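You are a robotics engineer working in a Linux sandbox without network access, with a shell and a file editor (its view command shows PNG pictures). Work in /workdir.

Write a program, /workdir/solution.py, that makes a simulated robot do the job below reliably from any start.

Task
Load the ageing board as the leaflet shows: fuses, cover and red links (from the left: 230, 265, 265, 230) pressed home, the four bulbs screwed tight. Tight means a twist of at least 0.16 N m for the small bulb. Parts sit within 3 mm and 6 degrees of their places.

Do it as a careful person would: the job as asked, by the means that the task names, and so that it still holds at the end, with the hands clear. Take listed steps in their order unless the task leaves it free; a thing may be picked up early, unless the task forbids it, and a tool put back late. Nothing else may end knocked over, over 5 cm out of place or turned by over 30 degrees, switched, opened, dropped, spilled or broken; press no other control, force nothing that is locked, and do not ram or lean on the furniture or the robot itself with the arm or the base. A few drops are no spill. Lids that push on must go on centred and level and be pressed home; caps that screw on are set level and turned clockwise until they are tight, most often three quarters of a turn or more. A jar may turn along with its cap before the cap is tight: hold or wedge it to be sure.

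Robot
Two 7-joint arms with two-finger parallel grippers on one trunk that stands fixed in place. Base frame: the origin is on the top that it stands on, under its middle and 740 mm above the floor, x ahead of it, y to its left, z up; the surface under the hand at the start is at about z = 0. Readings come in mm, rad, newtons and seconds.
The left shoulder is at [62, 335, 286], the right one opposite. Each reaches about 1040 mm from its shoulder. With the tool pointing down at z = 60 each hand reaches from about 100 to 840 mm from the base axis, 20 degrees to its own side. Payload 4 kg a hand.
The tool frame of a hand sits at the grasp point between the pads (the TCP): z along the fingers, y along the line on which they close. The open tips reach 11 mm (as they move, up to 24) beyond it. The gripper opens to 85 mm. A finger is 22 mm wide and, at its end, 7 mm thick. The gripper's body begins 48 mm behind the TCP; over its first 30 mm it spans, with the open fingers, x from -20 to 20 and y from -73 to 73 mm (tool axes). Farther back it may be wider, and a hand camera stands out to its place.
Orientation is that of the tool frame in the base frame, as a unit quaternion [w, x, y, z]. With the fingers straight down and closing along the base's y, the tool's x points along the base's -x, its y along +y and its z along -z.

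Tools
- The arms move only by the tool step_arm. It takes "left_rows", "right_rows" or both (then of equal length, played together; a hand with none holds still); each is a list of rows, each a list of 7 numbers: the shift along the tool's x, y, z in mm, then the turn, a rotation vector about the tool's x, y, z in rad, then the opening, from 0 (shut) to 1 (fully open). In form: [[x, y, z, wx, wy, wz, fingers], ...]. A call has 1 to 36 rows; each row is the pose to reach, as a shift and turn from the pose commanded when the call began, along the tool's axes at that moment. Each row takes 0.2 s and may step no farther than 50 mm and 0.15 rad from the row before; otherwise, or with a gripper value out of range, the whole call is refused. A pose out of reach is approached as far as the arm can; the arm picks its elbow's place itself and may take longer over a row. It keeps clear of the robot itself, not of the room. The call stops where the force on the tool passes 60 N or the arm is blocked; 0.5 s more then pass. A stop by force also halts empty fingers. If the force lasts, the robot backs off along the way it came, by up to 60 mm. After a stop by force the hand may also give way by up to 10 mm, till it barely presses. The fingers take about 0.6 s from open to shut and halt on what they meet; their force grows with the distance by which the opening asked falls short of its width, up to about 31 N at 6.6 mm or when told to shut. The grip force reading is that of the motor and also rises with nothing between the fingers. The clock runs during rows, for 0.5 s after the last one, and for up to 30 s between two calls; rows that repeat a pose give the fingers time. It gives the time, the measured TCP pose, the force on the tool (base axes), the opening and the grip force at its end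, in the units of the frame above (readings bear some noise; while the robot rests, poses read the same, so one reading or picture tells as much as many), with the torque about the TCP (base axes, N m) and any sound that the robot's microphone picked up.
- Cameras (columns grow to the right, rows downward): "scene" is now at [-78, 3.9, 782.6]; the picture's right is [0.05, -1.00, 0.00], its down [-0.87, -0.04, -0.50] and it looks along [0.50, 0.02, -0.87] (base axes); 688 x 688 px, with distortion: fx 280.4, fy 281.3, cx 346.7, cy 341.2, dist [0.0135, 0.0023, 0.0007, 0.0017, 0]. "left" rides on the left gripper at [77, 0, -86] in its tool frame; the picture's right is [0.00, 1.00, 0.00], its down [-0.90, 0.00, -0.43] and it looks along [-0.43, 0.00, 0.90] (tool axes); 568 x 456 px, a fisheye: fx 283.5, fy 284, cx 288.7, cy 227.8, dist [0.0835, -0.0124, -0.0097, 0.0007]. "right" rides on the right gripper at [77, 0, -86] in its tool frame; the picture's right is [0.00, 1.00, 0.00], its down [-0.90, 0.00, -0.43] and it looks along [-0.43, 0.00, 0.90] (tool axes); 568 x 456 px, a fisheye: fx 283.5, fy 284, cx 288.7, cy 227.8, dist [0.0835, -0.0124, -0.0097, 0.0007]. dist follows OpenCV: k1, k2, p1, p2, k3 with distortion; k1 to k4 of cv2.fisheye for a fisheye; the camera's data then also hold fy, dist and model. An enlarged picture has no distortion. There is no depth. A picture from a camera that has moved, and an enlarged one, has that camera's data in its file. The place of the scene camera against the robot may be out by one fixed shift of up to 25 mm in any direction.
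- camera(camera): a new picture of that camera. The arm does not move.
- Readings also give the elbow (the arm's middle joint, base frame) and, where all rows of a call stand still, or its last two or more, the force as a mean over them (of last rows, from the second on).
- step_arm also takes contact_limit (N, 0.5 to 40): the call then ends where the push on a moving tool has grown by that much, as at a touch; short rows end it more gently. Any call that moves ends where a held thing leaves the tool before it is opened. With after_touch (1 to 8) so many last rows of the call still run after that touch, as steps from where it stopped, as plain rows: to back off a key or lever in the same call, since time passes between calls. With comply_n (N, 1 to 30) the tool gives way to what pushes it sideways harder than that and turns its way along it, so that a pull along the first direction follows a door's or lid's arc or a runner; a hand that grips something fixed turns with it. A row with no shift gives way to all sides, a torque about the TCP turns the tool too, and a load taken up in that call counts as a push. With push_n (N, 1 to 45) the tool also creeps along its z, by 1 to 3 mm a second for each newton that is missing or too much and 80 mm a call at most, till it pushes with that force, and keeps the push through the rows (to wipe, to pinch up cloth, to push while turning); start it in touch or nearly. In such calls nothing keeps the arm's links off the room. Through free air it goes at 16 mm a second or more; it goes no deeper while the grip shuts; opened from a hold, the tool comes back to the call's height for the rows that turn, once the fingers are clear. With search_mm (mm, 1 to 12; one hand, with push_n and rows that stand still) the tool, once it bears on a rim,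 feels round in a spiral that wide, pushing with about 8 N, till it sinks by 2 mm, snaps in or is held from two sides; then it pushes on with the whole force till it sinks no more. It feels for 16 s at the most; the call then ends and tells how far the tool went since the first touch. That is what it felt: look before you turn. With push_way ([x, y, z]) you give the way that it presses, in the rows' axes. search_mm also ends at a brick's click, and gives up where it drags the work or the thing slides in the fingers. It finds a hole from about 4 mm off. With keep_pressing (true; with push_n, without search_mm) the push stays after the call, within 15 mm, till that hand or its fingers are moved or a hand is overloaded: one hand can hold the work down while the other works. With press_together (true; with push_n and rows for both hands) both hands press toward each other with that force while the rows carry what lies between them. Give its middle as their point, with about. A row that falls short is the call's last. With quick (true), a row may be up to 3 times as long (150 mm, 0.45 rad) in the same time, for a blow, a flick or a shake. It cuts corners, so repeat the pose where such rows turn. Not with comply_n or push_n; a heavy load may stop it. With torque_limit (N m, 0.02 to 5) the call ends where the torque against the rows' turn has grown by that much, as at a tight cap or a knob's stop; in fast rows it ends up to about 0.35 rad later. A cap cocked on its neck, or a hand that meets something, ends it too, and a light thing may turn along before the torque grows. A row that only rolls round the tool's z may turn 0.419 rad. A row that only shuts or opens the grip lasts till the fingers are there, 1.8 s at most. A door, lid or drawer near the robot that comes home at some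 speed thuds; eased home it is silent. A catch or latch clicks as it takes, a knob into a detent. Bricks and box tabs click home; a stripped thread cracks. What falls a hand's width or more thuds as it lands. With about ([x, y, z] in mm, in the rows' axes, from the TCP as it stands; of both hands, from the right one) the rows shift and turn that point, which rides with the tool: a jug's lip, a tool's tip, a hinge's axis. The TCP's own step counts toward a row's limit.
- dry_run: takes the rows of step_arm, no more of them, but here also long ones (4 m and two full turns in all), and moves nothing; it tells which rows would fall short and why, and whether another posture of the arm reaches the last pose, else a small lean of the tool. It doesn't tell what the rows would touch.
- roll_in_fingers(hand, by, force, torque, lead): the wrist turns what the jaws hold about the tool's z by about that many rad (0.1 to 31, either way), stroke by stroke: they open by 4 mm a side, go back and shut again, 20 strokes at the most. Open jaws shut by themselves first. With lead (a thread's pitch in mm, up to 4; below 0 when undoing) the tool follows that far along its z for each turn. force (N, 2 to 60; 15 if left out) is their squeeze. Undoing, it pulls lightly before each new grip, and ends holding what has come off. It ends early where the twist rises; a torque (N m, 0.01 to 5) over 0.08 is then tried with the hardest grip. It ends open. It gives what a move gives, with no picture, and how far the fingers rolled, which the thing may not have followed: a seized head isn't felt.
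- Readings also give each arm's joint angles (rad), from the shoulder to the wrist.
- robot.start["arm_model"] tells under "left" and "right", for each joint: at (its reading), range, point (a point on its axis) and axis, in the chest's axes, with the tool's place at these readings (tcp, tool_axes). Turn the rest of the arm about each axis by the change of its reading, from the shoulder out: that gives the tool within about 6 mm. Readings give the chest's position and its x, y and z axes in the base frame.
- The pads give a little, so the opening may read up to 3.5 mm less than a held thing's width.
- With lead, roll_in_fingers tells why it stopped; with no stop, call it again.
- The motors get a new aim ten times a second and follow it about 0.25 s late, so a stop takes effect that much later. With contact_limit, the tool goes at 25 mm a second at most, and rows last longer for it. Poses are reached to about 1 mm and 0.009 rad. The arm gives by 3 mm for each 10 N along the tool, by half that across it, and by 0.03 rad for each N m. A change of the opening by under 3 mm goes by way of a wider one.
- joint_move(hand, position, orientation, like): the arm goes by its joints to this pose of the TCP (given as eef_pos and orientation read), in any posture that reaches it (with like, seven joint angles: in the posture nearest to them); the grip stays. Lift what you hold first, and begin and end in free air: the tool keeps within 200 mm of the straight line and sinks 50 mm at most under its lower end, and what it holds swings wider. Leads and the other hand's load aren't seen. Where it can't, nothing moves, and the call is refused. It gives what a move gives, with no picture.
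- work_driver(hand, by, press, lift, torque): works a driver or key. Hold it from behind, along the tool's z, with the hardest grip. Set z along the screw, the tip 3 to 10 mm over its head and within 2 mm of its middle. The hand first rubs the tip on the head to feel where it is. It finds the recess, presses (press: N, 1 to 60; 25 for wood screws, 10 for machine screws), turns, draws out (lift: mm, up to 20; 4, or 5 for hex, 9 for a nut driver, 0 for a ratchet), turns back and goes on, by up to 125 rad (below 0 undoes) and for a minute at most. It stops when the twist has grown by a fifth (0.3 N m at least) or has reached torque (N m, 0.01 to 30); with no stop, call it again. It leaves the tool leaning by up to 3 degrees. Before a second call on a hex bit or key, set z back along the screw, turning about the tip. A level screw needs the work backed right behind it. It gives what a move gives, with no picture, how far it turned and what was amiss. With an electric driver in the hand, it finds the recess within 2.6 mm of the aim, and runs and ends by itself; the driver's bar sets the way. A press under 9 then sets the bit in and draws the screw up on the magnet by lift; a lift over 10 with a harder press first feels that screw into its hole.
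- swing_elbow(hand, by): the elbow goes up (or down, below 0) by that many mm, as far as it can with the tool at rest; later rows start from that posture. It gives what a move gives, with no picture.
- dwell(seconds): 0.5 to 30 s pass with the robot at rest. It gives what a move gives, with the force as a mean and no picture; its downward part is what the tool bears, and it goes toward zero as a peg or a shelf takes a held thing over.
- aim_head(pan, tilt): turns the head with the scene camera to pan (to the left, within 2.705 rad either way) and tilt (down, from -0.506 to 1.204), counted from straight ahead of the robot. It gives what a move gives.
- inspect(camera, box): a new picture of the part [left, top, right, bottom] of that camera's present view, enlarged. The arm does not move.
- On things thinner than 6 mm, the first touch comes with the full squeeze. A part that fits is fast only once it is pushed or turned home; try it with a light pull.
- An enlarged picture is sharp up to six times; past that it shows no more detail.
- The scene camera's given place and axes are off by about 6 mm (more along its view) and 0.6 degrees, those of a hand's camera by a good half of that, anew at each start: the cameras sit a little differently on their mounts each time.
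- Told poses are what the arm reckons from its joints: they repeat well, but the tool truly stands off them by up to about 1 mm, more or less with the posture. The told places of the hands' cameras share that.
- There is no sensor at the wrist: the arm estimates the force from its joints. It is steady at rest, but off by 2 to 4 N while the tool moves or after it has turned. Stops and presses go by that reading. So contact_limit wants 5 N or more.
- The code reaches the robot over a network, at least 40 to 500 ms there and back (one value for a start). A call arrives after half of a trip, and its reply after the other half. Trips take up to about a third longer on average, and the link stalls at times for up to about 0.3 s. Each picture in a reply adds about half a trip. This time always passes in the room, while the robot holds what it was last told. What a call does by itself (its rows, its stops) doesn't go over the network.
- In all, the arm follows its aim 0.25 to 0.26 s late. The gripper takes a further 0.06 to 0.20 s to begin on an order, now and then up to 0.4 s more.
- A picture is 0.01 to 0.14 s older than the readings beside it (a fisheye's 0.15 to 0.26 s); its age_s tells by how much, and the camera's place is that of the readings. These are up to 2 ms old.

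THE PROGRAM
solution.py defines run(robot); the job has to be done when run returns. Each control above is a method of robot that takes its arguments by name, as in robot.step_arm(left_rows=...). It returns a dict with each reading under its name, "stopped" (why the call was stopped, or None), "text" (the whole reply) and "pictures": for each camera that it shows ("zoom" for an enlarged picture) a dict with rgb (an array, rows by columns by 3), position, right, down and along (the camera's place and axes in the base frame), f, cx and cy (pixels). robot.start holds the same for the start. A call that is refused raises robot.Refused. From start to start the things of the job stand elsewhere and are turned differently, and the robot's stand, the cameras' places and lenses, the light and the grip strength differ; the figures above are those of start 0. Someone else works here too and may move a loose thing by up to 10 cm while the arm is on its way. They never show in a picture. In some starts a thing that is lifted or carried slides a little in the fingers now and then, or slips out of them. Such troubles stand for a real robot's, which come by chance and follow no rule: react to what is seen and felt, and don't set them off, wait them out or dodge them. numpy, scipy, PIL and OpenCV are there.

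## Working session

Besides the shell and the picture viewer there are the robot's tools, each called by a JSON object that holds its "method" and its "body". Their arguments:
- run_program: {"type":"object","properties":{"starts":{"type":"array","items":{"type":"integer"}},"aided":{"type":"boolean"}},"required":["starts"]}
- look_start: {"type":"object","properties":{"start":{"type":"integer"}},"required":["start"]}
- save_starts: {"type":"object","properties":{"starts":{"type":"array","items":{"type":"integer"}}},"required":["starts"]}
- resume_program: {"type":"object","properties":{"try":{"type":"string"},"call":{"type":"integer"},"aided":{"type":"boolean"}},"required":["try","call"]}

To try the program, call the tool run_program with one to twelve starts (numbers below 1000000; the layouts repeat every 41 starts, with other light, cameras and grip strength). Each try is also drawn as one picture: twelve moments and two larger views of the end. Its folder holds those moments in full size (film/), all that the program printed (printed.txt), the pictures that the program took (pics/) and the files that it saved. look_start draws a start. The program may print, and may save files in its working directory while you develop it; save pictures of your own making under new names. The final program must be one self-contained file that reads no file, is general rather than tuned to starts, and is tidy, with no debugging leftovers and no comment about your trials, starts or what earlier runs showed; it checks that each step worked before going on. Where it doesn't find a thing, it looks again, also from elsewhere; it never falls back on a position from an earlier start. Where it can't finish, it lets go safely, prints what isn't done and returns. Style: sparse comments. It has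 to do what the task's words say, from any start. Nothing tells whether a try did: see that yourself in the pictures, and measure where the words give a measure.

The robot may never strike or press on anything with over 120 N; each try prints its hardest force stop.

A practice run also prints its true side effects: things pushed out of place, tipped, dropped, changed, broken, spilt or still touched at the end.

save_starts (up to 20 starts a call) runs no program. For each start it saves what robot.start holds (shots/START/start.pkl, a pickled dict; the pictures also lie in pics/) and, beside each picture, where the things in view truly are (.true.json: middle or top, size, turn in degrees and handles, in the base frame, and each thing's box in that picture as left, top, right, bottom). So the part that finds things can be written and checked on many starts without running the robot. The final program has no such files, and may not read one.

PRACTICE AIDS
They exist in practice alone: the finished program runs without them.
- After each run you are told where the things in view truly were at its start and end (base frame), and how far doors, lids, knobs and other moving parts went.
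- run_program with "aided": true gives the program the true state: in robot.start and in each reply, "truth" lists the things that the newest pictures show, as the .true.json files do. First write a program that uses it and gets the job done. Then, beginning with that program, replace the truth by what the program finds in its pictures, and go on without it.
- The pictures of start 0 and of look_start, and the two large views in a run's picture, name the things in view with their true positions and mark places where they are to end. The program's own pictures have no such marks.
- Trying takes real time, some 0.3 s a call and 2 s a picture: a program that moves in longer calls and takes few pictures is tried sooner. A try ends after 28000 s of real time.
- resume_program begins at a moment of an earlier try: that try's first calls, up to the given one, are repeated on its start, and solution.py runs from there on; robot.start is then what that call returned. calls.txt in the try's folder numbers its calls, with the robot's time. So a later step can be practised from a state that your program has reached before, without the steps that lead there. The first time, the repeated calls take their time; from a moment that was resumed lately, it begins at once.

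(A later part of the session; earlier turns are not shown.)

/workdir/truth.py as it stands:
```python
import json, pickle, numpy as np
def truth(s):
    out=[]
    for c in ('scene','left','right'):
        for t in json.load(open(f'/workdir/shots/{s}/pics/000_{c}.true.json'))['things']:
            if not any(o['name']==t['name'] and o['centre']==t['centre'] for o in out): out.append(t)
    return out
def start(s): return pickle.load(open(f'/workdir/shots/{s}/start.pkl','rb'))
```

```bash
cd /workdir && python3 -c "
from truth import *
ab={'cartridge fuse':'F','red link plug':'L','small bulb':'B','clear fuse cover':'C','ageing leaflet':'Lf'}
for s in list(range(6,41))+[41,47,88,43]:
    T=truth(s); d=start(s)
    print(s,'pan',d['head pan, tilt'][0],end='')
    for n in sorted(set(t['name'] for t in T)):
        if n not in ab: print(' ['+n+']',end=''); continue
        if n=='small bulb': print('  B',' '.join('(%d,%d,%d'%tuple(t['centre'])+(' t%d)'%t['tilt'] if t['tilt'] else ')') for t in T if t['name']==n),end=''); continue
        print(' ',ab.get(n,n),' '.join('(%d,%d,%d y%d'%(*t['centre'],t['yaw'])+(' t%d)'%t['tilt'] if t['tilt'] else ')') for t in T if t['name']==n),end='')
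    print()
"
```

```text
6 pan 0.855  Lf (493,615,133 y-95)  F (201,267,11 y73) (204,137,5 y27) (293,216,11 y-87) (255,130,5 y-92)  C (221,965,20 y-1)  L (114,493,19 y49) (172,89,19 y-14) (389,316,19 y93) (473,333,19 y-68)  B (18,805,43) (100,693,43) (282,840,49) (282,760,49) [yellow lead] [yellow plug]
7 pan 0.449  Lf (531,113,133 y-90)  F (265,-68,11 y-94 t34) (300,-116,11 y89 t11) (293,-17,11 y23) (302,-183,5 y40)  C (235,603,20 y0)  L (119,-62,19 y124) (63,-71,19 y105) (423,-129,19 y180) (135,76,19 y-33)  B (100,482,43) (205,412,43) (354,486,21 t77) (292,412,43)
8 pan -0.003  Lf (615,-48,133 y-92)  F (422,-159,5 y71) (358,-429,5 y105) (501,-300,5 y-105) (447,-293,5 y-140)  C (541,341,20 y109)  L (116,-257,19 y-87) (164,-398,19 y84) (444,-427,19 y-29) (476,-30,19 y26)  B (248,290,49) (205,161,43) (332,290,49) (276,192,49) [yellow lead]
9 pan 0.065  Lf (584,-80,133 y-90)  F (347,-330,11 y100) (194,-435,5 y151) (418,-226,5 y-149) (435,-382,5 y121 t143)  C (332,398,20 y-139)  L (160,-66,19 y-118) (466,-387,19 y-165) (432,-135,19 y122) (441,-323,19 y-15)  B (248,240,49) (115,157,43) (332,240,49) (332,160,49)
10 pan 0.264  Lf (567,68,133 y-91)  F (298,-128,5 y177 t79) (307,-266,11 y-122 t11) (308,-194,11 y-57) (405,-344,5 y-119)  C (260,491,20 y-165)  L (163,-31,19 y-128) (459,-231,19 y79) (148,100,19 y-164) (255,-332,19 y86)  B (248,390,49) (185,263,43) (332,390,49) (332,271,43)
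11 pan 0.188  Lf (567,16,133 y-98)  F (317,-216,11 y50) (310,-355,5 y-67) (382,-200,11 y172 t11) (393,-262,11 y58 t11)  C (238,462,20 y-5)  L (129,-139,19 y-77) (185,-63,19 y52) (155,11,19 y65) (411,-100,19 y-78)  B (159,371,43) (171,179,43) (303,356,49) (321,268,21 t76)
12 pan -0.017  Lf (543,-115,133 y-84)  F (309,-310,11 y-86 t169) (268,-360,11 y21) (362,-295,5 y-28 t7) (431,-390,5 y-69)  C (338,329,20 y3)  L (121,-206,19 y-68) (376,-358,19 y-91) (274,-414,25 y-78) (361,-245,7 y18 t90)  B (198,240,49) (87,161,43) (282,240,49) (218,116,21 t77) [yellow lead] [yellow plug]
13 pan 0.059  Lf (556,-26,133 y-87)  F (263,-205,11 y78 t11) (350,-400,5 y-33) (454,-272,5 y159) (388,-333,5 y47)  C (466,382,20 y96)  L (49,-175,19 y128) (120,-138,19 y-106) (18,-227,19 y105) (293,-414,19 y53)  B (156,336,43) (198,260,49) (282,340,49) (282,260,49)
14 pan 0.965  Lf (624,590,133 y-91)  F (250,351,11 y-7) (433,277,5 y143) (385,328,11 y26 t11) (322,301,11 y-175)  C (459,934,20 y-1)  L (126,458,19 y-6) (204,197,7 y10 t90) (226,159,19 y-42) (530,322,19 y-117)  B (93,866,43) (95,729,43) (263,845,49) (362,767,22 t90) [yellow lead] [yellow plug]
15 pan 0.419  Lf (616,193,133 y-91)  F (258,-98,11 y-80 t124) (308,-187,9 y114 t134) (327,-116,11 y-174) (489,-75,5 y68)  C (373,576,20 y175)  L (356,-21,19 y-58) (27,88,19 y120) (164,242,19 y-149) (134,7,19 y38)  B (140,549,43) (156,308,43) (332,490,49) (308,369,22 t79)
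16 pan 0.414  Lf (610,164,133 y-90)  F (414,-16,5 y-22) (326,-98,17 y80 t20) (457,47,5 y-171) (474,-100,5 y113)  C (240,596,20 y175)  L (125,-21,19 y81) (315,-256,19 y-168) (298,-165,16 y76 t67) (111,125,19 y155)  B (100,464,20 t77) (171,373,21 t77) (293,490,49) (332,410,49)
17 pan 0.232  Lf (550,135,133 y-82)  F (332,-208,15 y-68 t17) (267,-344,5 y-129) (374,-174,19 y-90 t7) (438,-135,5 y-26)  C (280,479,20 y2)  L (89,-12,19 y-43) (430,-325,19 y52) (73,59,19 y175) (192,-27,19 y56)  B (176,383,43) (186,234,43) (332,390,49) (291,291,26 t73)
18 pan -0.033  Lf (559,-49,133 y-93)  F (365,-285,5 y174) (237,-416,11 y15) (357,-338,9 y-14 t17) (425,-390,5 y19)  C (331,354,20 y-161)  L (278,-504,19 y-72) (77,-59,19 y163) (113,-265,19 y142) (438,-347,19 y106)  B (-1,197,43) (128,84,43) (294,198,49) (304,113,43) [yellow lead]
19 pan 0.19  Lf (549,71,133 y-91)  F (351,-113,5 y-156 t117) (299,-280,11 y92 t21) (495,-189,5 y163) (463,-245,5 y-46)  C (426,529,20 y-78)  L (287,-131,9 y170 t73) (405,-120,19 y80) (244,-348,19 y-102) (177,42,19 y173)  B (135,443,43) (248,310,49) (332,429,43) (332,310,49) [yellow lead]
20 pan 0.052  Lf (463,77,133 y-87)  F (375,-193,5 y2) (232,-418,5 y-64) (379,-299,5 y-55 t34) (471,-256,5 y-25)  C (365,441,20 y20)  L (259,-304,13 y57 t90) (297,-452,19 y-13) (125,18,19 y90) (11,-163,19 y-172)  B (198,290,49) (71,127,43) (282,290,49) (288,159,43)
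21 pan -0.073  Lf (502,29,133 y-95)  F (288,-284,9 y82 t16) (226,-489,5 y18 t56) (348,-259,5 y-11 t65) (448,-263,5 y-118)  C (314,389,20 y-174)  L (255,-513,19 y-83) (199,-306,25 y103) (549,-337,19 y-140) (92,-135,19 y-117)  B (146,281,43) (186,112,43) (365,293,43) (282,160,49)
22 pan 0.035  Lf (581,-8,133 y-103)  F (314,-291,11 y-77 t101) (171,-442,5 y-121) (430,-296,5 y72 t33) (355,-295,11 y-101 t79)  C (399,422,20 y-167)  L (181,-167,19 y-69) (524,-287,19 y-97) (176,-33,7 y33 t90) (95,-65,19 y3)  B (87,230,43) (161,172,43) (339,243,49) (345,159,43) [yellow lead]
23 pan 0.115  Lf (571,88,133 y-86)  F (284,-171,8 y92 t11) (317,-230,11 y33 t34) (417,-180,5 y-147) (464,-235,5 y134)  C (371,434,20 y-178)  L (410,-1,19 y-120) (68,-243,19 y-67) (348,-168,19 y73) (119,-153,19 y73)  B (101,173,43) (248,260,49) (287,341,49) (332,260,49)
24 pan 0.482  Lf (527,111,133 y-89)  F (237,16,10 y-124 t123) (256,-63,11 y110) (321,7,13 y99 t27) (396,-66,5 y111)  C (366,647,20 y-7)  L (70,131,19 y142) (389,31,19 y143) (363,156,19 y-85) (237,-145,15 y150 t90)  B (74,548,43) (219,511,49) (251,586,23 t90) (285,409,43)
25 pan 0.03  Lf (571,-150,133 y-92)  F (341,-246,11 y139 t11) (291,-381,10 y108 t17) (413,-243,5 y-75) (482,-409,5 y2)  C (385,397,20 y6)  L (324,-452,19 y131) (117,-244,19 y69) (361,-281,18 y13 t74) (430,-129,7 y108 t90)  B (42,216,43) (152,169,43) (247,290,49) (235,165,21 t77)
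26 pan -0.164  Lf (516,-29,133 y-99)  F (212,-306,11 y85 t11) (262,-331,11 y-98 t120) (327,-282,5 y-168) (452,-361,5 y41)  C (288,325,20 y0)  L (109,-31,19 y108) (256,-510,19 y144) (389,-292,19 y-71) (347,-330,12 y167 t94)  B (44,177,43) (80,66,43) (239,240,49) (208,119,20 t77) [yellow lead] [yellow plug]
27 pan -0.019  Lf (607,-81,133 y-94)  F (336,-296,11 y-48 t11) (396,-481,5 y-114) (417,-273,5 y-78 t128) (435,-403,5 y-64)  C (376,330,20 y8)  L (463,-72,19 y112) (473,-239,19 y-86) (117,-99,19 y102) (76,-212,19 y-123)  B (248,240,49) (131,151,43) (332,240,49) (270,116,43)
28 pan 0.302  Lf (600,-21,133 y-98)  F (250,-127,5 y-150) (264,-274,11 y128 t11) (317,-176,11 y-2) (388,-227,11 y138 t4)  C (497,514,20 y-1)  L (191,-100,19 y86) (233,-182,26 y-145 t3) (43,-217,19 y166) (93,-4,19 y120)  B (211,408,43) (248,310,49) (311,477,23 t90) (342,342,49)
29 pan 0.031  Lf (612,-38,133 y-85)  F (261,-286,11 y-91 t11) (256,-348,11 y-106 t124) (470,-154,5 y82) (439,-355,5 y-40)  C (280,383,20 y-6)  L (140,-15,19 y96) (173,-376,15 y1 t90) (135,-94,19 y-72) (162,-216,19 y-160)  B (248,290,49) (129,145,43) (447,280,43) (290,195,49)
30 pan 0.14  Lf (575,54,133 y-89)  F (301,-268,11 y-89) (305,-314,11 y149) (358,-213,5 y11) (411,-338,8 y25 t64)  C (289,428,20 y-150)  L (103,-49,19 y-150) (520,-215,19 y-53) (570,-229,19 y-148) (436,-417,19 y148)  B (200,297,43) (160,115,43) (332,290,49) (238,162,20 t77)
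31 pan 0.073  Lf (596,-56,133 y-92)  F (358,-305,11 y-64 t107) (243,-426,5 y-8 t77) (448,-228,5 y-140) (401,-436,5 y121)  C (417,390,20 y-3)  L (149,-60,19 y4) (456,-175,19 y135) (180,-171,19 y-59) (305,-221,11 y-148 t92)  B (248,290,49) (101,100,43) (332,290,49) (292,160,40 t27)
32 pan -0.049  Lf (603,13,133 y-94)  F (352,-255,11 y-116 t11) (415,-419,5 y77) (498,-317,5 y-73) (492,-258,5 y115)  C (482,381,20 y-177)  L (252,-229,10 y130 t90) (105,-55,19 y-170) (294,-413,19 y85) (140,-342,19 y-155)  B (272,267,49) (239,159,43) (420,254,43) (397,165,43) [yellow lead]
33 pan 0.871  F (168,309,5 y29) (190,78,5 y-55) (366,203,11 y-21) (363,129,11 y144 t11)  C (331,892,20 y-2)  L (453,549,19 y-3) (126,431,19 y-120) (427,151,19 y-107) (423,313,19 y-7)  B (114,826,43) (124,721,43) (332,790,49) (290,690,28 t80) [yellow lead] [yellow plug]
34 pan -0.148  Lf (561,-157,133 y-89)  F (310,-267,5 y43) (311,-477,5 y20 t133) (393,-343,5 y-47) (388,-398,5 y120)  C (312,345,20 y4)  L (359,-222,19 y115) (22,-237,19 y179) (335,-365,25 y-91) (143,-482,19 y-8)  B (198,240,49) (59,217,43) (385,255,43) (251,136,30 t56)
35 pan 0.653  Lf (604,391,133 y-91)  F (326,54,11 y178) (253,-30,5 y170 t169) (418,273,5 y164 t169) (495,34,5 y-5)  C (256,774,20 y-172)  L (113,232,19 y148) (553,70,19 y-10) (133,89,19 y-142) (282,-82,19 y-155)  B (61,594,43) (132,609,43) (332,690,49) (292,582,27 t77)
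36 pan 0.75  Lf (600,490,133 y-90)  F (353,214,11 y94) (431,86,5 y27) (439,251,5 y141) (410,172,8 y1 t11)  C (364,902,20 y-3)  L (147,263,19 y-113) (534,109,19 y132) (161,350,19 y-47) (228,94,15 y54 t90)  B (120,837,43) (56,681,43) (294,790,49) (239,672,43) [yellow lead] [yellow plug]
37 pan 0.852  Lf (624,386,133 y-91)  F (298,103,11 y-89) (243,21,11 y95 t22) (512,78,5 y122) (343,-20,5 y128)  C (197,784,20 y-7)  L (152,358,19 y76) (63,191,19 y-20) (117,10,19 y29) (232,-56,19 y156)  B (66,609,43) (198,592,20 t77) (332,690,49) (354,562,43) [yellow lead] [yellow plug]
38 pan 0.737  Lf (600,277,133 y-82)  F (332,177,5 y-18 t124) (357,29,11 y-43 t11) (435,234,5 y168) (438,-34,5 y-175)  C (417,800,20 y-5)  L (311,-45,19 y150) (141,255,19 y-66) (137,82,19 y-22) (98,7,19 y-179)  B (248,690,49) (144,591,43) (411,612,21 t77) (461,533,23 t90) [yellow lead]
39 pan 0.293  Lf (615,197,133 y-88)  F (309,-73,11 y-173) (313,-131,11 y-76 t162) (440,-19,5 y29) (470,-90,5 y15)  C (297,617,20 y176)  L (413,93,19 y1) (465,43,19 y-145) (234,-236,19 y171) (385,-255,19 y92)  B (73,457,43) (220,359,43) (410,463,43) (332,410,49)
40 pan -0.024  Lf (604,48,133 y-85)  F (355,-306,11 y-82) (363,-431,5 y-177) (460,-232,5 y-152) (502,-348,5 y40)  C (348,386,20 y-178)  L (460,10,19 y60) (418,-110,19 y143) (516,-244,19 y19) (143,-298,19 y130)  B (65,153,43) (186,147,43) (332,290,49) (332,210,49)
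41 pan -0.077  Lf (521,44,133 y-89)  F (359,-226,5 y-9 t101) (358,-290,11 y-68 t11) (491,-213,5 y10) (512,-314,5 y-145)  C (287,392,20 y-3)  L (131,-101,19 y-26) (451,-254,19 y-176) (138,-297,19 y-164) (184,-415,19 y-65)  B (149,226,43) (230,241,49) (289,304,49) (349,168,43)
47 pan 1.049  Lf (494,615,133 y-95)  F (201,267,11 y73) (204,137,5 y27) (293,216,11 y-87) (255,130,5 y-92)  C (222,965,20 y-1)  L (114,493,19 y49) (172,89,19 y-14) (389,315,19 y93) (473,332,19 y-68)  B (18,805,43) (100,693,43) (282,840,49) (282,760,49) [yellow lead] [yellow plug]
88 pan 1.059  Lf (494,615,133 y-95)  F (201,267,11 y73) (204,137,5 y27) (293,216,11 y-87) (255,130,5 y-92)  C (222,965,20 y-1)  L (114,493,19 y49) (172,89,19 y-14) (389,315,19 y93) (473,332,19 y-68)  B (18,805,43) (100,693,43) (282,840,49) (282,760,49) [yellow lead] [yellow plug]
43 pan 0.169  Lf (605,-42,133 y-94)  F (288,-157,10 y5 t43) (324,-260,11 y-6) (427,-132,5 y-128 t128) (433,-293,5 y131 t175)  C (461,438,20 y-1)  L (149,-222,19 y15) (444,-271,19 y-30) (414,16,19 y47) (133,-149,19 y-173)  B (273,410,23 t90) (62,138,43) (378,361,43) (332,260,49)
```

```bash
cd /workdir && cat > solution.py <<'E'
import numpy as np, pickle, time
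from scipy.spatial.transform import Rotation as Rot
def run(robot):
    out=[]
    def rec(r): out.append(r); print(r['text'][-600:]); return r
    rec(robot.inspect(camera='scene', box=[300,195,450,315]))
    rec(robot.inspect(camera='scene', box=[280,310,410,395]))
    r=rec(robot.joint_move(hand='right', position=[330,-20,170], orientation=[0,0,1,0]))
    rec(robot.camera(camera='right'))
    rec(robot.inspect(camera='right', box=[134,0,434,240]))
    rec(robot.inspect(camera='right', box=[134,150,434,390]))
    r=robot.step_arm(right_rows=[[0,0,0,0,0,0,0.3]]*3)
    print(r['text'], r.keys(), r['pictures'].keys())
    out.append(r)
    r=robot.dry_run(right_rows=[[0,900,0,0,0,0,0.3]])
    print(r)
    pickle.dump(out,open('out.pkl','wb'))
E
```

```text
(no output)
```

{"method": "run_program", "body": {"starts": [2], "aided": true}}

```text
start 2: the program ran to its end; ended at 7 s after 8 calls; force stops 0; side effects: none; picture: runs/004_start2/film.png
truly, at the start (base frame, mm): cartridge fuse middle [288.0, -156.0, 10.0], turned 5.0 degrees; cartridge fuse middle [325.0, -259.0, 11.0], turned -6.0 degrees; cartridge fuse middle [427.0, -132.0, 5.0], turned -128.0 degrees; cartridge fuse middle [433.0, -293.0, 5.0], turned 131.0 degrees; red link plug middle [149.0, -222.0, 19.0], turned 15.0 degrees; red link plug middle [444.0, -271.0, 19.0], turned -30.0 degrees; red link plug middle [414.0, 17.0, 19.0], turned 47.0 degrees; red link plug middle [133.0, -149.0, 19.0], turned -173.0 degrees; small bulb middle [272.0, 410.0, 23.0], turned 180.0 degrees; small bulb middle [62.0, 138.0, 43.0], turned -2.0 degrees; small bulb middle [378.0, 361.0, 43.0], turned -21.0 degrees; small bulb middle [332.0, 260.0, 49.0], turned 60.0 degrees;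 clear fuse cover middle [461.0, 439.0, 20.0], turned -1.0 degrees; ageing leaflet middle [605.0, -41.0, 133.0], turned -94.0 degrees
truly, at the end (base frame, mm): cartridge fuse middle [288.0, -156.0, 10.0], turned 5.0 degrees; cartridge fuse middle [325.0, -259.0, 11.0], turned -6.0 degrees; cartridge fuse middle [427.0, -132.0, 5.0], turned -128.0 degrees; cartridge fuse middle [433.0, -293.0, 5.0], turned 131.0 degrees; red link plug middle [149.0, -222.0, 19.0], turned 15.0 degrees; red link plug middle [444.0, -271.0, 19.0], turned -30.0 degrees; red link plug middle [414.0, 17.0, 19.0], turned 47.0 degrees; red link plug middle [133.0, -149.0, 19.0], turned -173.0 degrees; small bulb middle [272.0, 410.0, 23.0], turned 180.0 degrees; small bulb middle [62.0, 138.0, 43.0], turned -2.0 degrees; small bulb middle [378.0, 361.0, 43.0], turned -21.0 degrees; small bulb middle [332.0, 260.0, 49.0], turned 60.0 degrees; clear fuse cover middle [461.0, 439.0, 20.0], turned -1.0 degrees; ageing leaflet middle [605.0, -41.0, 133.0], turned -94.0 degrees
t_joint angles', 'right_elbow', "right joints allow a turn about the tool's z of", 'chest position', 'chest axes', 'head pan, tilt', 'truth', 'pictures']) dict_keys([])
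{'stopped': None, 'text': 'right hand would fall short: row 1 (row 1: the arm would meet the other arm; short by 780.0 mm and 0.0 rad; no clear posture reaches the last pose from here)', 'right hand would fall short': 'row 1 (row 1: the arm would meet the other arm; short by 780.0 mm and 0.0 rad; no clear posture reaches the last pose from here)', 'truth': [{'name': 'cartridge fuse', 'centre': [288.0, -156.0, 10.0], 'size': [38.0, 10.0, 10.0], 'yaw': 5.0, 'tilt': 43, 'foot_top_z': [-2.0, 21.0]}, {'name': 'cartridge fuse', 'centre': [325.0, -259.0, 11.0], 'size': [38.0, 10.0, 10.0], 'yaw': -6.0, 'tilt': 0, 'foot_top_z': [6.0, 16.0]}, {'name': 'cartridge fuse', 'centre': [427.0, -132.0, 5.0], 'size': [38.0, 10.0, 10.0], 'yaw': -128.0, 'tilt': 128, 'foot_top_z': [-2.0, 12.0]}, {'name': 'cartridge fuse', 'centre': [433.0, -293.0, 5.0], 'size': [38.0, 10.0, 10.0], 'yaw': 131.0, 'tilt': 175, 'foot_top_z': [0.0, 11.0]}, {'name': 'red link plug', 'centre': [149.0, -222.0, 19.0], 'size': [30.0, 13.0, 38.0], 'yaw': 15.0, 'tilt': 0, 'foot_top_z': [0.0, 38.0]}, {'name': 'red link plug', 'centre': [444.0, -271.0, 19.0], 'size': [30.0, 13.0, 38.0], 'yaw': -30.0, 'tilt': 0, 'foot_top_z': [0.0, 38.0]}, {'name': 'red link plug', 'centre': [414.0, 17.0, 19.0], 'size': [30.0, 13.0, 38.0], 'yaw': 47.0, 'tilt': 0, 'foot_top_z': [0.0, 38.0]}, {'name': 'red link plug', 'centre': [133.0, -149.0, 19.0], 'size': [30.0, 13.0, 38.0], 'yaw': -173.0, 'tilt': 0, 'foot_top_z': [0.0, 38.0]}, {'name': 'small bulb', 'centre': [272.0, 410.0, 23.0], 'size': [45.0, 45.0, 85.0], 'yaw': 180.0, 'tilt': 90, 'foot_top_z': [-9.0, 55.0]}, {'name': 'small bulb', 'centre': [62.0, 138.0, 43.0], 'size': [45.0, 45.0, 85.0], 'yaw': -2.0, 'tilt': 0, 'foot_top_z': [0.0, 85.0]}, {'name': 'small bulb', 'centre': [378.0, 361.0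, 43.0], 'size': [45.0, 45.0, 85.0], 'yaw': -21.0, 'tilt': 0, 'foot_top_z': [0.0, 85.0]}, {'name': 'small bulb', 'centre': [332.0, 260.0, 49.0], 'size': [45.0, 45.0, 85.0], 'yaw': 60.0, 'tilt': 0, 'foot_top_z': [6.0, 91.0]}, {'name': 'clear fuse cover', 'centre': [461.0, 439.0, 20.0], 'size': [306.0, 38.0, 40.0], 'yaw': -1.0, 'tilt': 0, 'foot_top_z': [0.0, 40.0]}, {'name': 'ageing leaflet', 'centre': [605.0, -41.0, 133.0], 'size': [420.0, 193.0, 265.0], 'yaw': -94.0, 'tilt': 0, 'foot_top_z': [0.0, 265.0]}], 'pictures': {}}
```

```bash
cd /workdir/runs/004_start2 && ls . pics film && cat calls.txt && python3 -c "
import pickle
o=pickle.load(open('out.pkl','rb'))
print(o[-1]['text'])
print({k:v for k,v in o[0]['pictures']['zoom'].items() if k!='rgb'}, o[0]['pictures']['zoom']['rgb'].shape, o[0].keys())
print({k:v for k,v in o[4]['pictures']['zoom'].items() if k!='rgb'}, o[4]['pictures']['zoom']['rgb'].shape)
print(o[3].keys(), o[3]['text'])
print({k:v for k,v in o[-1].items() if k not in('truth','text')})
"
```

```text
.:
calls.txt
film
film.png
out.pkl
pics
printed.txt
solution.py

film:
00_0s.png
01_0s.png
02_0s.png
03_7s.png
04_7s.png
05_7s.png
06_7s.png
07_7s.png
08_7s.png
09_7s.png
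10_7s.png
11_7s.png

pics:
000_left.json
000_left.png
000_right.json
000_right.png
000_scene.json
000_scene.png
001_zoom.json
001_zoom.png
002_zoom.json
002_zoom.png
004_right.json
004_right.png
005_zoom.json
005_zoom.png
006_zoom.json
006_zoom.png
1 0.2 s inspect
2 0.7 s inspect
3 3.6 s joint_move
4 3.9 s camera
5 4.4 s inspect
6 4.8 s inspect
7 7.0 s step_arm
8 7.3 s dry_run
time_s: 7.0
left_eef_pos: [423.9, 178.5, 315.0]
left_orientation: [0.0, -0.001, 1.0, 0.0]
left_contact_force: [0.9, 1.1, -0.4]
left_mean force: [1.16, 1.04, -0.5]
left_torque: [-0.08, 0.21, -0.03]
left_finger_gap: 85.3
left_grip_force: 0.1
left_joint angles: [-0.049, 0.258, -0.569, 1.578, 0.141, 1.346, 2.602]
left_elbow: [164.0, 341.2, 692.9]
right_eef_pos: [329.9, -20.4, 169.6]
right_orientation: [0.002, 0.001, 1.0, 0.0]
right_contact_force: [1.6, -1.3, 0.4]
right_mean force: [1.55, -1.26, 0.32]
right_torque: [0.24, 0.12, 0.05]
right_finger_gap: 26.0
right_grip_force: 0.2
right_joint angles: [0.304, 0.531, -0.798, 1.819, 0.454, 0.983, 1.848]
right_elbow: [261.0, -275.0, 650.9]
right joints allow a turn about the tool's z of: [6.283, -1.92]
chest position: [0.0, -0.1, 285.8]
chest axes: [[1.0, 0.0, 0.0], [0.0, 1.0, 0.0], [0.0, 0.0, 1.0]]
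head pan, tilt: [0.073, 1.059]
{'position': array([-79.2,   5.9, 781.6]), 'right': array([ 0.073 , -0.9973,  0.    ]), 'down': array([-0.8697, -0.0636, -0.4895]), 'along': array([ 0.4881,  0.0357, -0.872 ]), 'f': 1295.6, 'cx': 214.8, 'cy': 738.0, 'age_s': 0.035} (688, 688, 3) dict_keys(['stopped', 'text', '4.60 times; it has an f, cx and cy of its own', 'truth', 'pictures'])
{'position': array([251.5, -20.2, 255.2]), 'right': array([ 1.9e-03,  1.0e+00, -4.0e-04]), 'down': array([ 0.901 , -0.0016,  0.4338]), 'along': array([ 0.4338, -0.0012, -0.901 ]), 'f': 400.6, 'cx': 294.7, 'cy': 491.3, 'age_s': 0.242} (568, 568, 3)
dict_keys(['stopped', 'text', 'taken', 'truth', 'pictures']) taken
{'stopped': None, 'time_s': 7.0, 'left_eef_pos': [423.9, 178.5, 315.0], 'left_orientation': [0.0, -0.001, 1.0, 0.0], 'left_contact_force': [0.9, 1.1, -0.4], 'left_mean force': [1.16, 1.04, -0.5], 'left_torque': [-0.08, 0.21, -0.03], 'left_finger_gap': 85.3, 'left_grip_force': 0.1, 'left_joint angles': [-0.049, 0.258, -0.569, 1.578, 0.141, 1.346, 2.602], 'left_elbow': [164.0, 341.2, 692.9], 'right_eef_pos': [329.9, -20.4, 169.6], 'right_orientation': [0.002, 0.001, 1.0, 0.0], 'right_contact_force': [1.6, -1.3, 0.4], 'right_mean force': [1.55, -1.26, 0.32], 'right_torque': [0.24, 0.12, 0.05], 'right_finger_gap': 26.0, 'right_grip_force': 0.2, 'right_joint angles': [0.304, 0.531, -0.798, 1.819, 0.454, 0.983, 1.848], 'right_elbow': [261.0, -275.0, 650.9], "right joints allow a turn about the tool's z of": [6.283, -1.92], 'chest position': [0.0, -0.1, 285.8], 'chest axes': [[1.0, 0.0, 0.0], [0.0, 1.0, 0.0], [0.0, 0.0, 1.0]], 'head pan, tilt': [0.073, 1.059], 'pictures': {}}
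```

```bash
cd /workdir && cat > mont.py <<'E'
import sys, cv2, numpy as np
def mont(ims, cols, out=None, h=None):
    if h: ims=[cv2.resize(i,(int(i.shape[1]*h/i.shape[0]),h),interpolation=cv2.INTER_AREA if h<i.shape[0] else cv2.INTER_CUBIC) for i in ims]
    H=max(i.shape[0] for i in ims); W=max(i.shape[1] for i in ims)
    rows=(len(ims)+cols-1)//cols
    M=np.zeros((H*rows,W*cols,3),np.uint8)
    for k,i in enumerate(ims):
        if i.ndim==2: i=cv2.cvtColor(i,cv2.COLOR_GRAY2BGR)
        M[k//cols*H:k//cols*H+i.shape[0],k%cols*W:k%cols*W+i.shape[1]]=i
    if out: cv2.imwrite(out,M)
    return M
if __name__=='__main__':
    mont([cv2.imread(f) for f in sys.argv[4:]],int(sys.argv[2]),sys.argv[1],int(sys.argv[3]))
E
cd runs/004_start2/pics && python3 /workdir/mont.py /workdir/v/a.png 2 688 001_zoom.png 002_zoom.png 005_zoom.png 006_zoom.png
```

```text
(no output)
```

View /workdir/v/a.png

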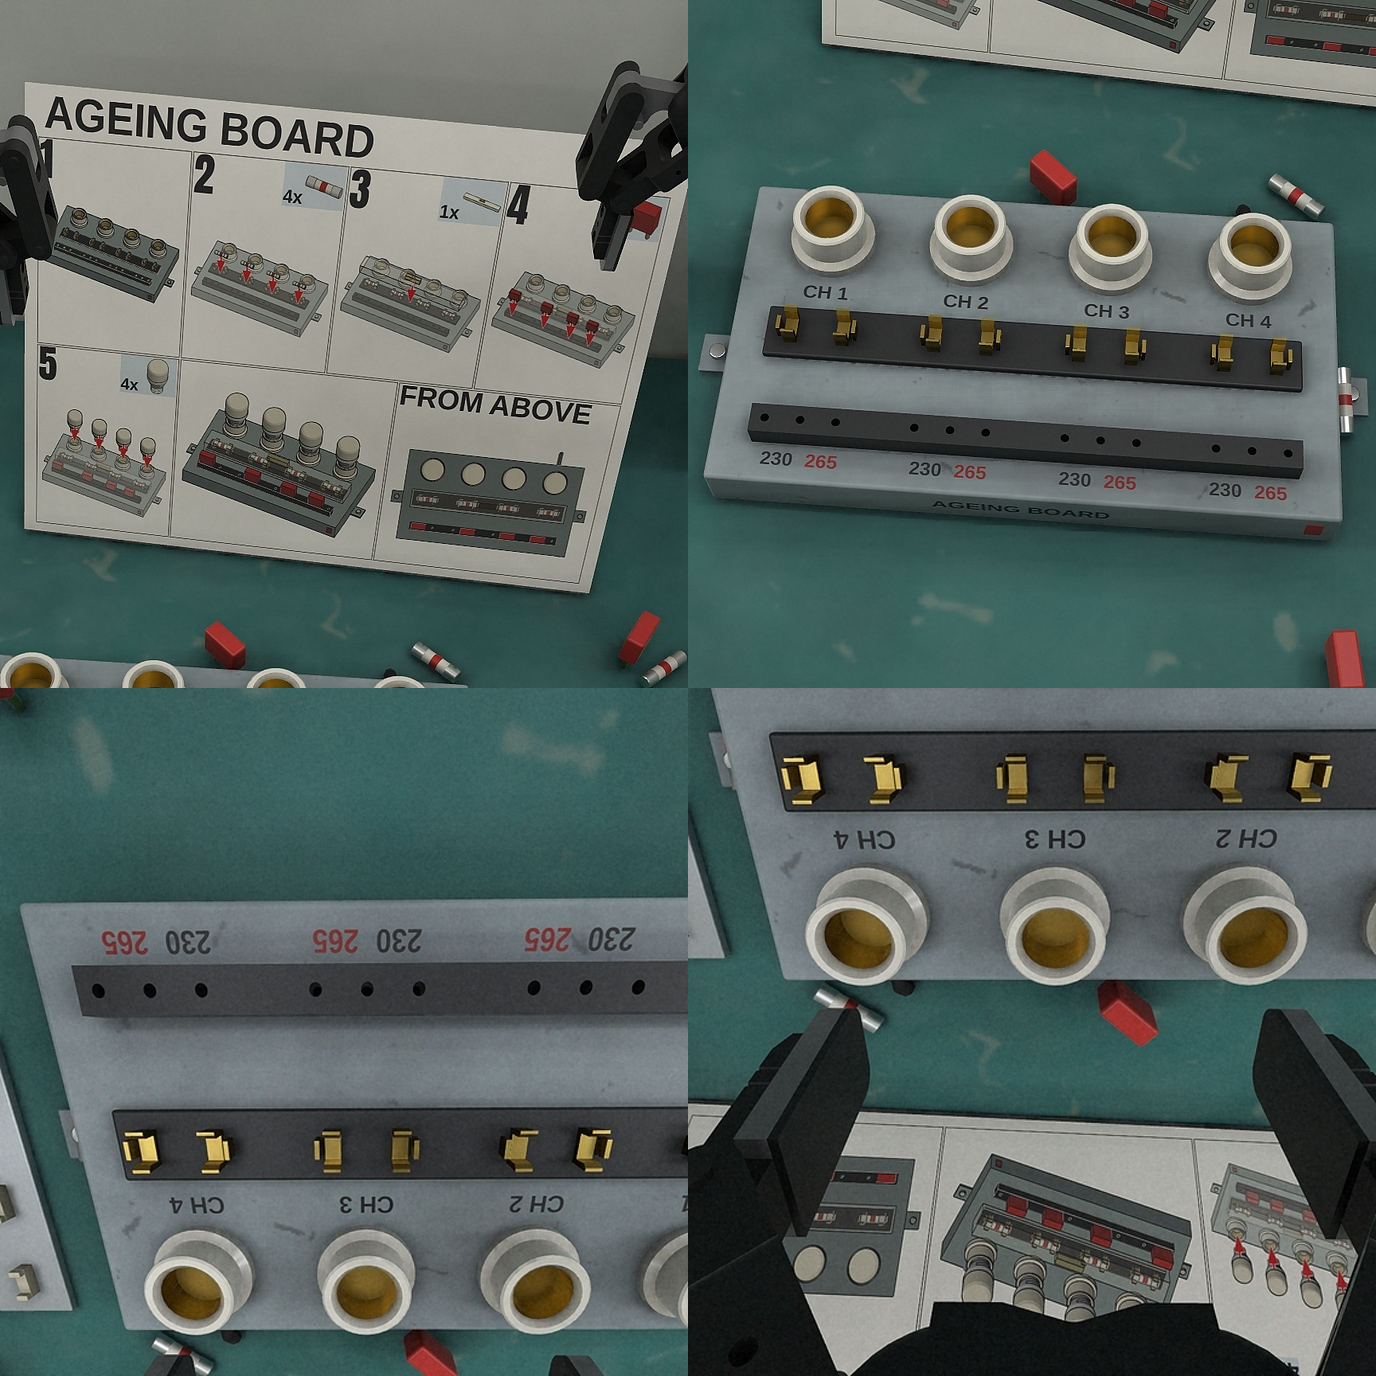

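View /workdir/runs/004_start2/film.png

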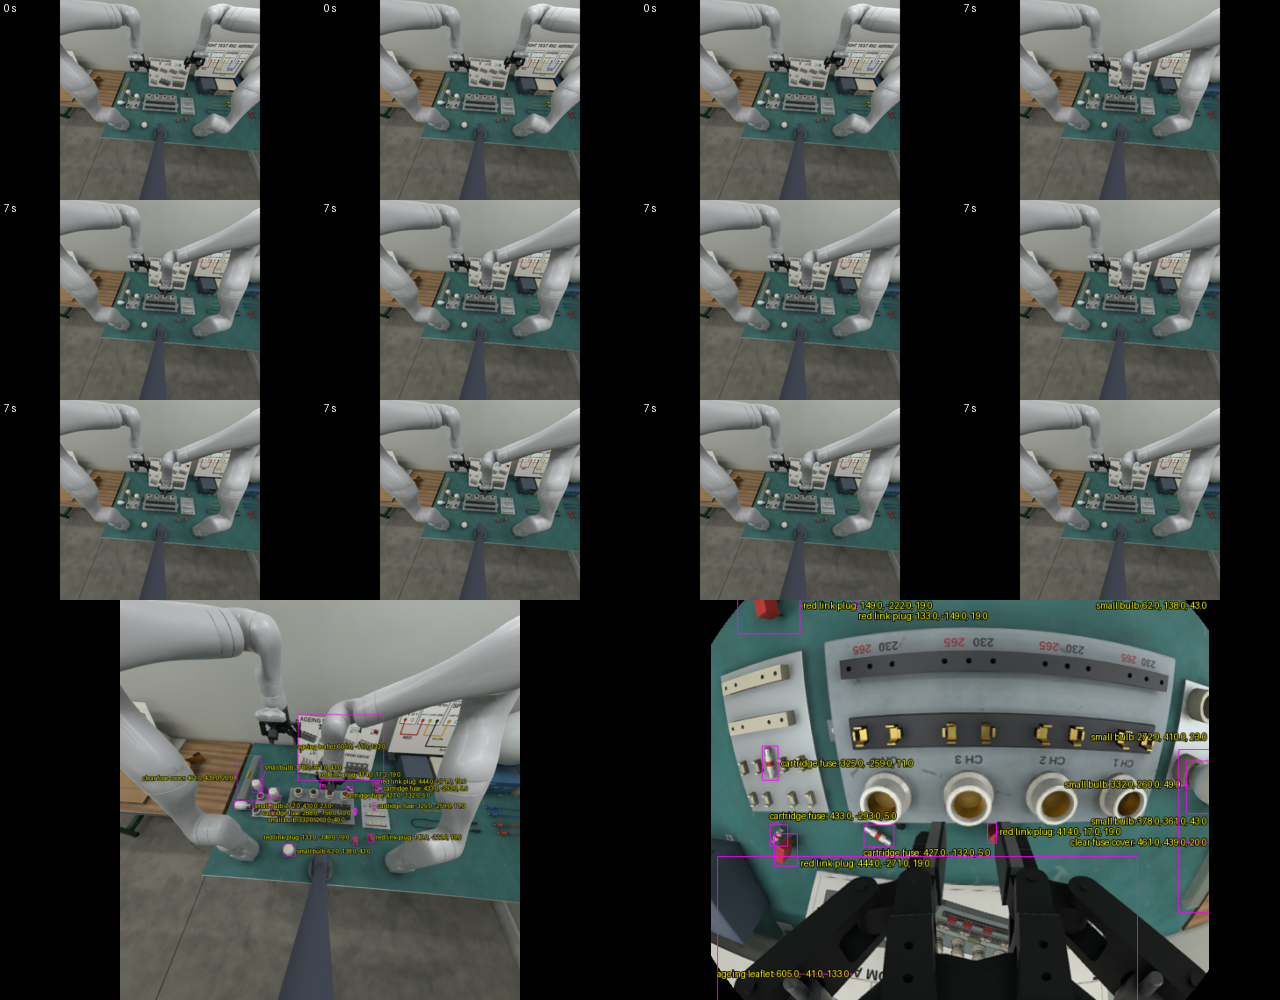

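```bash
cd /workdir
mkdir -p dev && cat > dev/lib0.py <<'E'
import numpy as np, pickle, time
from scipy.spatial.transform import Rotation as Rot
def q2R(q): return Rot.from_quat([q[1],q[2],q[3],q[0]]).as_matrix()
def R2q(R):
    q=Rot.from_matrix(R).as_quat(); return [float(q[3]),*map(float,q[:3])]
def rv(v): return Rot.from_rotvec(v).as_matrix()
DOWN=np.diag([-1.,1,-1])
def Rz(d): return rv([0,0,np.radians(d)])
def Ry(d): return rv([0,np.radians(d),0])
def Rx(d): return rv([np.radians(d),0,0])
class Dev:
    def __init__(s,robot):
        s.r=robot; s.st=dict(robot.start); s.g={'left':1.,'right':1.}; s.log=[]; s.cmd={}
        for h in s.g: s.sync(h)
    def pose(s,h): return np.array(s.st[h+'_eef_pos']), q2R(s.st[h+'_orientation'])
    def sync(s,h): s.cmd[h]=s.pose(h)
    def call(s,name,**k):
        t=time.time(); r=getattr(s.r,name)(**k); s.st.update({a:b for a,b in r.items() if a!='pictures'})
        s.log.append(dict(name=name,args=k,r=r,st={a:b for a,b in s.st.items() if a!='pictures'},dt=time.time()-t,cmd=dict(s.cmd))); return r
    def move(s,h,p=None,R=None,g=None,step=45,turn=.14,hold=0,**k):
        p0,R0=s.cmd[h]; p=p0 if p is None else np.array(p,float); R=R0 if R is None else R
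        if g is not None: s.g[h]=g
        d=R0.T@(p-p0); w=Rot.from_matrix(R0.T@R).as_rotvec()
        n=int(max(1,np.ceil(np.linalg.norm(d)/step),np.ceil(np.linalg.norm(w)/turn)))
        if n+hold>36:
            s.move(h,p0+R0@d/2,R0@rv(w/2),g,step,turn,**k); return s.move(h,p,R,g,step,turn,hold,**k)
        rows=[[*map(float,d*i/n),*map(float,w*i/n),s.g[h]] for i in list(range(1,n+1))+[n]*hold]
        s.cmd[h]=(p,R)
        r=s.call('step_arm',**{h+'_rows':rows},**k)
        extra={a:b for a,b in r.items() if not a.startswith(('left_','right_','chest','head','left joints','right joints')) and a not in('text','truth','pictures','time_s','stopped')}
        if r['stopped'] or extra: print('STOP',r['stopped'],extra)
        pm,Rm=s.pose(h)
        if r['stopped'] or np.linalg.norm(pm-p)>3: s.sync(h)
        print(len(s.log),h,'err',np.round(pm-p,1),np.round(Rot.from_matrix(Rm@R.T).as_rotvec(),3),'p',pm,'F',r[h+'_contact_force'],'gap',r[h+'_finger_gap'],r[h+'_grip_force'])
        return r
    def look(s,h,target,dist,yaw,tilt):
        # camera looks at target; tilt = lean of the view from the vertical toward the tool's heading
        R=Rz(yaw)@Ry(-(tilt-25.5))@DOWN
        al=R@np.array([-.4305,0,.9026]); c=np.array(target)-al*dist
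        return s.move(h,c-R@np.array([77,0,-86.]),R,hold=1)
    def zoom(s,h,half,cx=284,cy=228): return s.call('inspect',camera=h,box=[int(cx-half),int(cy-half),int(cx+half),int(cy+half)])
    def pic(s,h): return s.call('camera',camera=h)
    def save(s):
        pickle.dump(s.log,open('out.pkl','wb'))
E
cat dev/lib0.py > solution.py; cat >> solution.py <<'E'
def view(d,h,target,dist,yaw,tilt,half):
    # aim 20 degrees above the optical axis, clear of the fingers
    R=Rz(yaw)@Ry(-(tilt-5.5))@DOWN
    al=R@np.array([-np.sin(np.radians(5.5)),0,np.cos(np.radians(5.5))]); c=np.array(target)-al*dist
    d.move(h,c-R@np.array([77,0,-86.]),R,hold=1)
    d.zoom(h,half,284,128)
def run(robot):
    d=Dev(robot)
    try:
        d.move('left',[400,420,300])
        for t,dist,yaw,tilt in [((290,0,40),400,0,0),((290,-70,40),230,0,0),((290,70,40),230,0,0),((290,70,40),250,60,20),((290,0,40),300,90,0),((290,-70,40),250,90,30),((290,-70,40),260,160,20),((290,60,40),260,180,20),((290,-100,40),260,0,25),((290,-100,20),260,-45,20),
            ((290,-270,10),230,0,0),((290,-270,10),230,90,30),((290,-270,10),230,180,25),((330,-270,10),190,90,0),((290,-180,10),230,90,40),((140,-185,20),200,160,40),((410,-120,10),230,130,35)]:
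            view(d,'right',t,dist,yaw,tilt,125)
        d.move('right',[400,-400,300],DOWN)
        for t,dist,yaw,tilt in [((290,0,40),400,0,0),((290,70,40),230,-90,0),((290,70,40),260,-170,20),((290,250,30),260,-170,25),((290,250,30),260,-90,0),((378,361,43),220,-170,55),((272,410,23),220,-170,0),((461,439,20),330,-90,0),((461,439,20),330,-90,50),((330,439,20),200,-90,50),((461,439,30),190,-135,35),((600,439,15),190,-135,35)]:
            view(d,'left',t,dist,yaw,tilt,125)
    finally: d.save()
E
```

```text
(no output)
```

{"method": "run_program", "body": {"starts": [2], "aided": true}}

```text
start 2: the program ran to its end; ended at 75 s after 60 calls; force stops 0; side effects: none; picture: runs/005_start2/film.png
truly, at the start (base frame, mm): cartridge fuse middle [288.0, -156.0, 10.0], turned 5.0 degrees; cartridge fuse middle [325.0, -259.0, 11.0], turned -6.0 degrees; cartridge fuse middle [427.0, -132.0, 5.0], turned -128.0 degrees; cartridge fuse middle [433.0, -293.0, 5.0], turned 131.0 degrees; red link plug middle [149.0, -222.0, 19.0], turned 15.0 degrees; red link plug middle [444.0, -271.0, 19.0], turned -30.0 degrees; red link plug middle [414.0, 17.0, 19.0], turned 47.0 degrees; red link plug middle [133.0, -149.0, 19.0], turned -173.0 degrees; small bulb middle [272.0, 410.0, 23.0], turned 180.0 degrees; small bulb middle [62.0, 138.0, 43.0], turned -2.0 degrees; small bulb middle [378.0, 361.0, 43.0], turned -21.0 degrees; small bulb middle [332.0, 260.0, 49.0], turned 60.0 degrees; clear fuse cover middle [461.0, 439.0, 20.0], turned -1.0 degrees; ageing leaflet middle [605.0, -41.0, 133.0], turned -94.0 degrees
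truly, at the end (base frame, mm): cartridge fuse middle [288.0, -156.0, 10.0], turned 5.0 degrees; cartridge fuse middle [325.0, -259.0, 11.0], turned -6.0 degrees; cartridge fuse middle [427.0, -132.0, 5.0], turned -128.0 degrees; cartridge fuse middle [433.0, -293.0, 5.0], turned 131.0 degrees; red link plug middle [149.0, -222.0, 19.0], turned 15.0 degrees; red link plug middle [444.0, -271.0, 19.0], turned -30.0 degrees; red link plug middle [414.0, 17.0, 19.0], turned 47.0 degrees; red link plug middle [133.0, -149.0, 19.0], turned -173.0 degrees; small bulb middle [272.0, 410.0, 23.0], turned 180.0 degrees; small bulb middle [62.0, 138.0, 43.0], turned -2.0 degrees; small bulb middle [378.0, 361.0, 43.0], turned -21.0 degrees; small bulb middle [332.0, 260.0, 49.0], turned 60.0 degrees; clear fuse cover middle [461.0, 439.0, 20.0], turned -1.0 degrees; yellow lead middle [345.0, -581.0, 3.0]; ageing leaflet middle [605.0, -41.0, 133.0], turned -94.0 degrees; yellow plug middle [365.0, -686.0, 7.0], turned -1.0 degrees
1 197.2] F [0.2, 0.1, -2.0] gap 85.3 0.0
STOP None {'left hand out of reach, approached as far as the arm can': 'row 3 (row 3: joint 6, 7 at its end (1 is at the shoulder); short by 8.0 mm and 0.052 rad)', 'hardest press of base, trunk or arm so far': '63 N', 'stops so far': 2}
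47 left err [-117.6 -149.1   19.8] [ 0.617 -0.516  0.997] p [324.2 223.2 191.7] F [0.3, -0.2, -1.3] gap 85.3 0.2
STOP None {'left hand out of reach, approached as far as the arm can': 'row 1 (row 1: joint 6, 7 at its end (1 is at the shoulder); short by 21.0 mm and 0.105 rad)', 'hardest press of base, trunk or arm so far': '63 N', 'stops so far': 2}
49 left err [ 116.5 -173.5   41.3] [-0.044  0.226  1.092] p [321.1 224.6 191.3] F [0.7, 0.8, -0.9] gap 85.3 0.1
STOP None {'left hand out of reach, approached as far as the arm can': 'row 1 (row 1: joint 6, 7 at its end (1 is at the shoulder); short by 40.0 mm and 0.07 rad)', 'hardest press of base, trunk or arm so far': '63 N', 'stops so far': 2}
51 left err [-138.1 -143.4  -64.7] [-0.17   0.141 -0.288] p [322.9 227.2 192.3] F [0.3, 1.0, -1.2] gap 85.3 0.0
STOP None {'left hand out of reach, approached as far as the arm can': 'row 1 (row 1: joint 6, 7 at its end (1 is at the shoulder); short by 39.0 mm and 0.07 rad)', 'hardest press of base, trunk or arm so far': '63 N', 'stops so far': 2}
53 left err [-138.6 -346.5  -32.7] [ 0.692  0.006 -0.319] p [322.4 230.1 192.1] F [-0.9, 1.4, -1.2] gap 85.3 0.1
STOP None {'left hand out of reach, approached as far as the arm can': 'row 1 (row 1: joint 6, 7 at its end (1 is at the shoulder); short by 32.0 mm and 0.087 rad)', 'hardest press of base, trunk or arm so far': '63 N', 'stops so far': 2}
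55 left err [  -8.4 -236.9   49.1] [ 0.662  0.007 -0.301] p [321.6 240.1 190.3] F [-0.4, 1.2, -1.1] gap 85.3 0.1
STOP None {'left hand out of reach, approached as far as the arm can': 'row 1 (row 1: joint 6, 7 at its end (1 is at the shoulder); short by 41.0 mm and 0.105 rad)', 'hardest press of base, trunk or arm so far': '63 N', 'stops so far': 2}
57 left err [-139.  -198.8   41.8] [ 0.392 -0.115  0.481] p [321.7 239.9 190.5] F [-0.2, 0.9, -0.7] gap 85.3 0.0
STOP None {'left hand out of reach, approached as far as the arm can': 'row 1 (row 1: joint 6, 7 at its end (1 is at the shoulder); short by 43.0 mm and 0.087 rad)', 'hardest press of base, trunk or arm so far': '63 N', 'stops so far': 2}
59 left err [-278.1 -198.3   56.2] [ 0.392 -0.115  0.481] p [321.6 240.4 189.9] F [-0.7, 0.7, -1.2] gap 85.3 0.1
```

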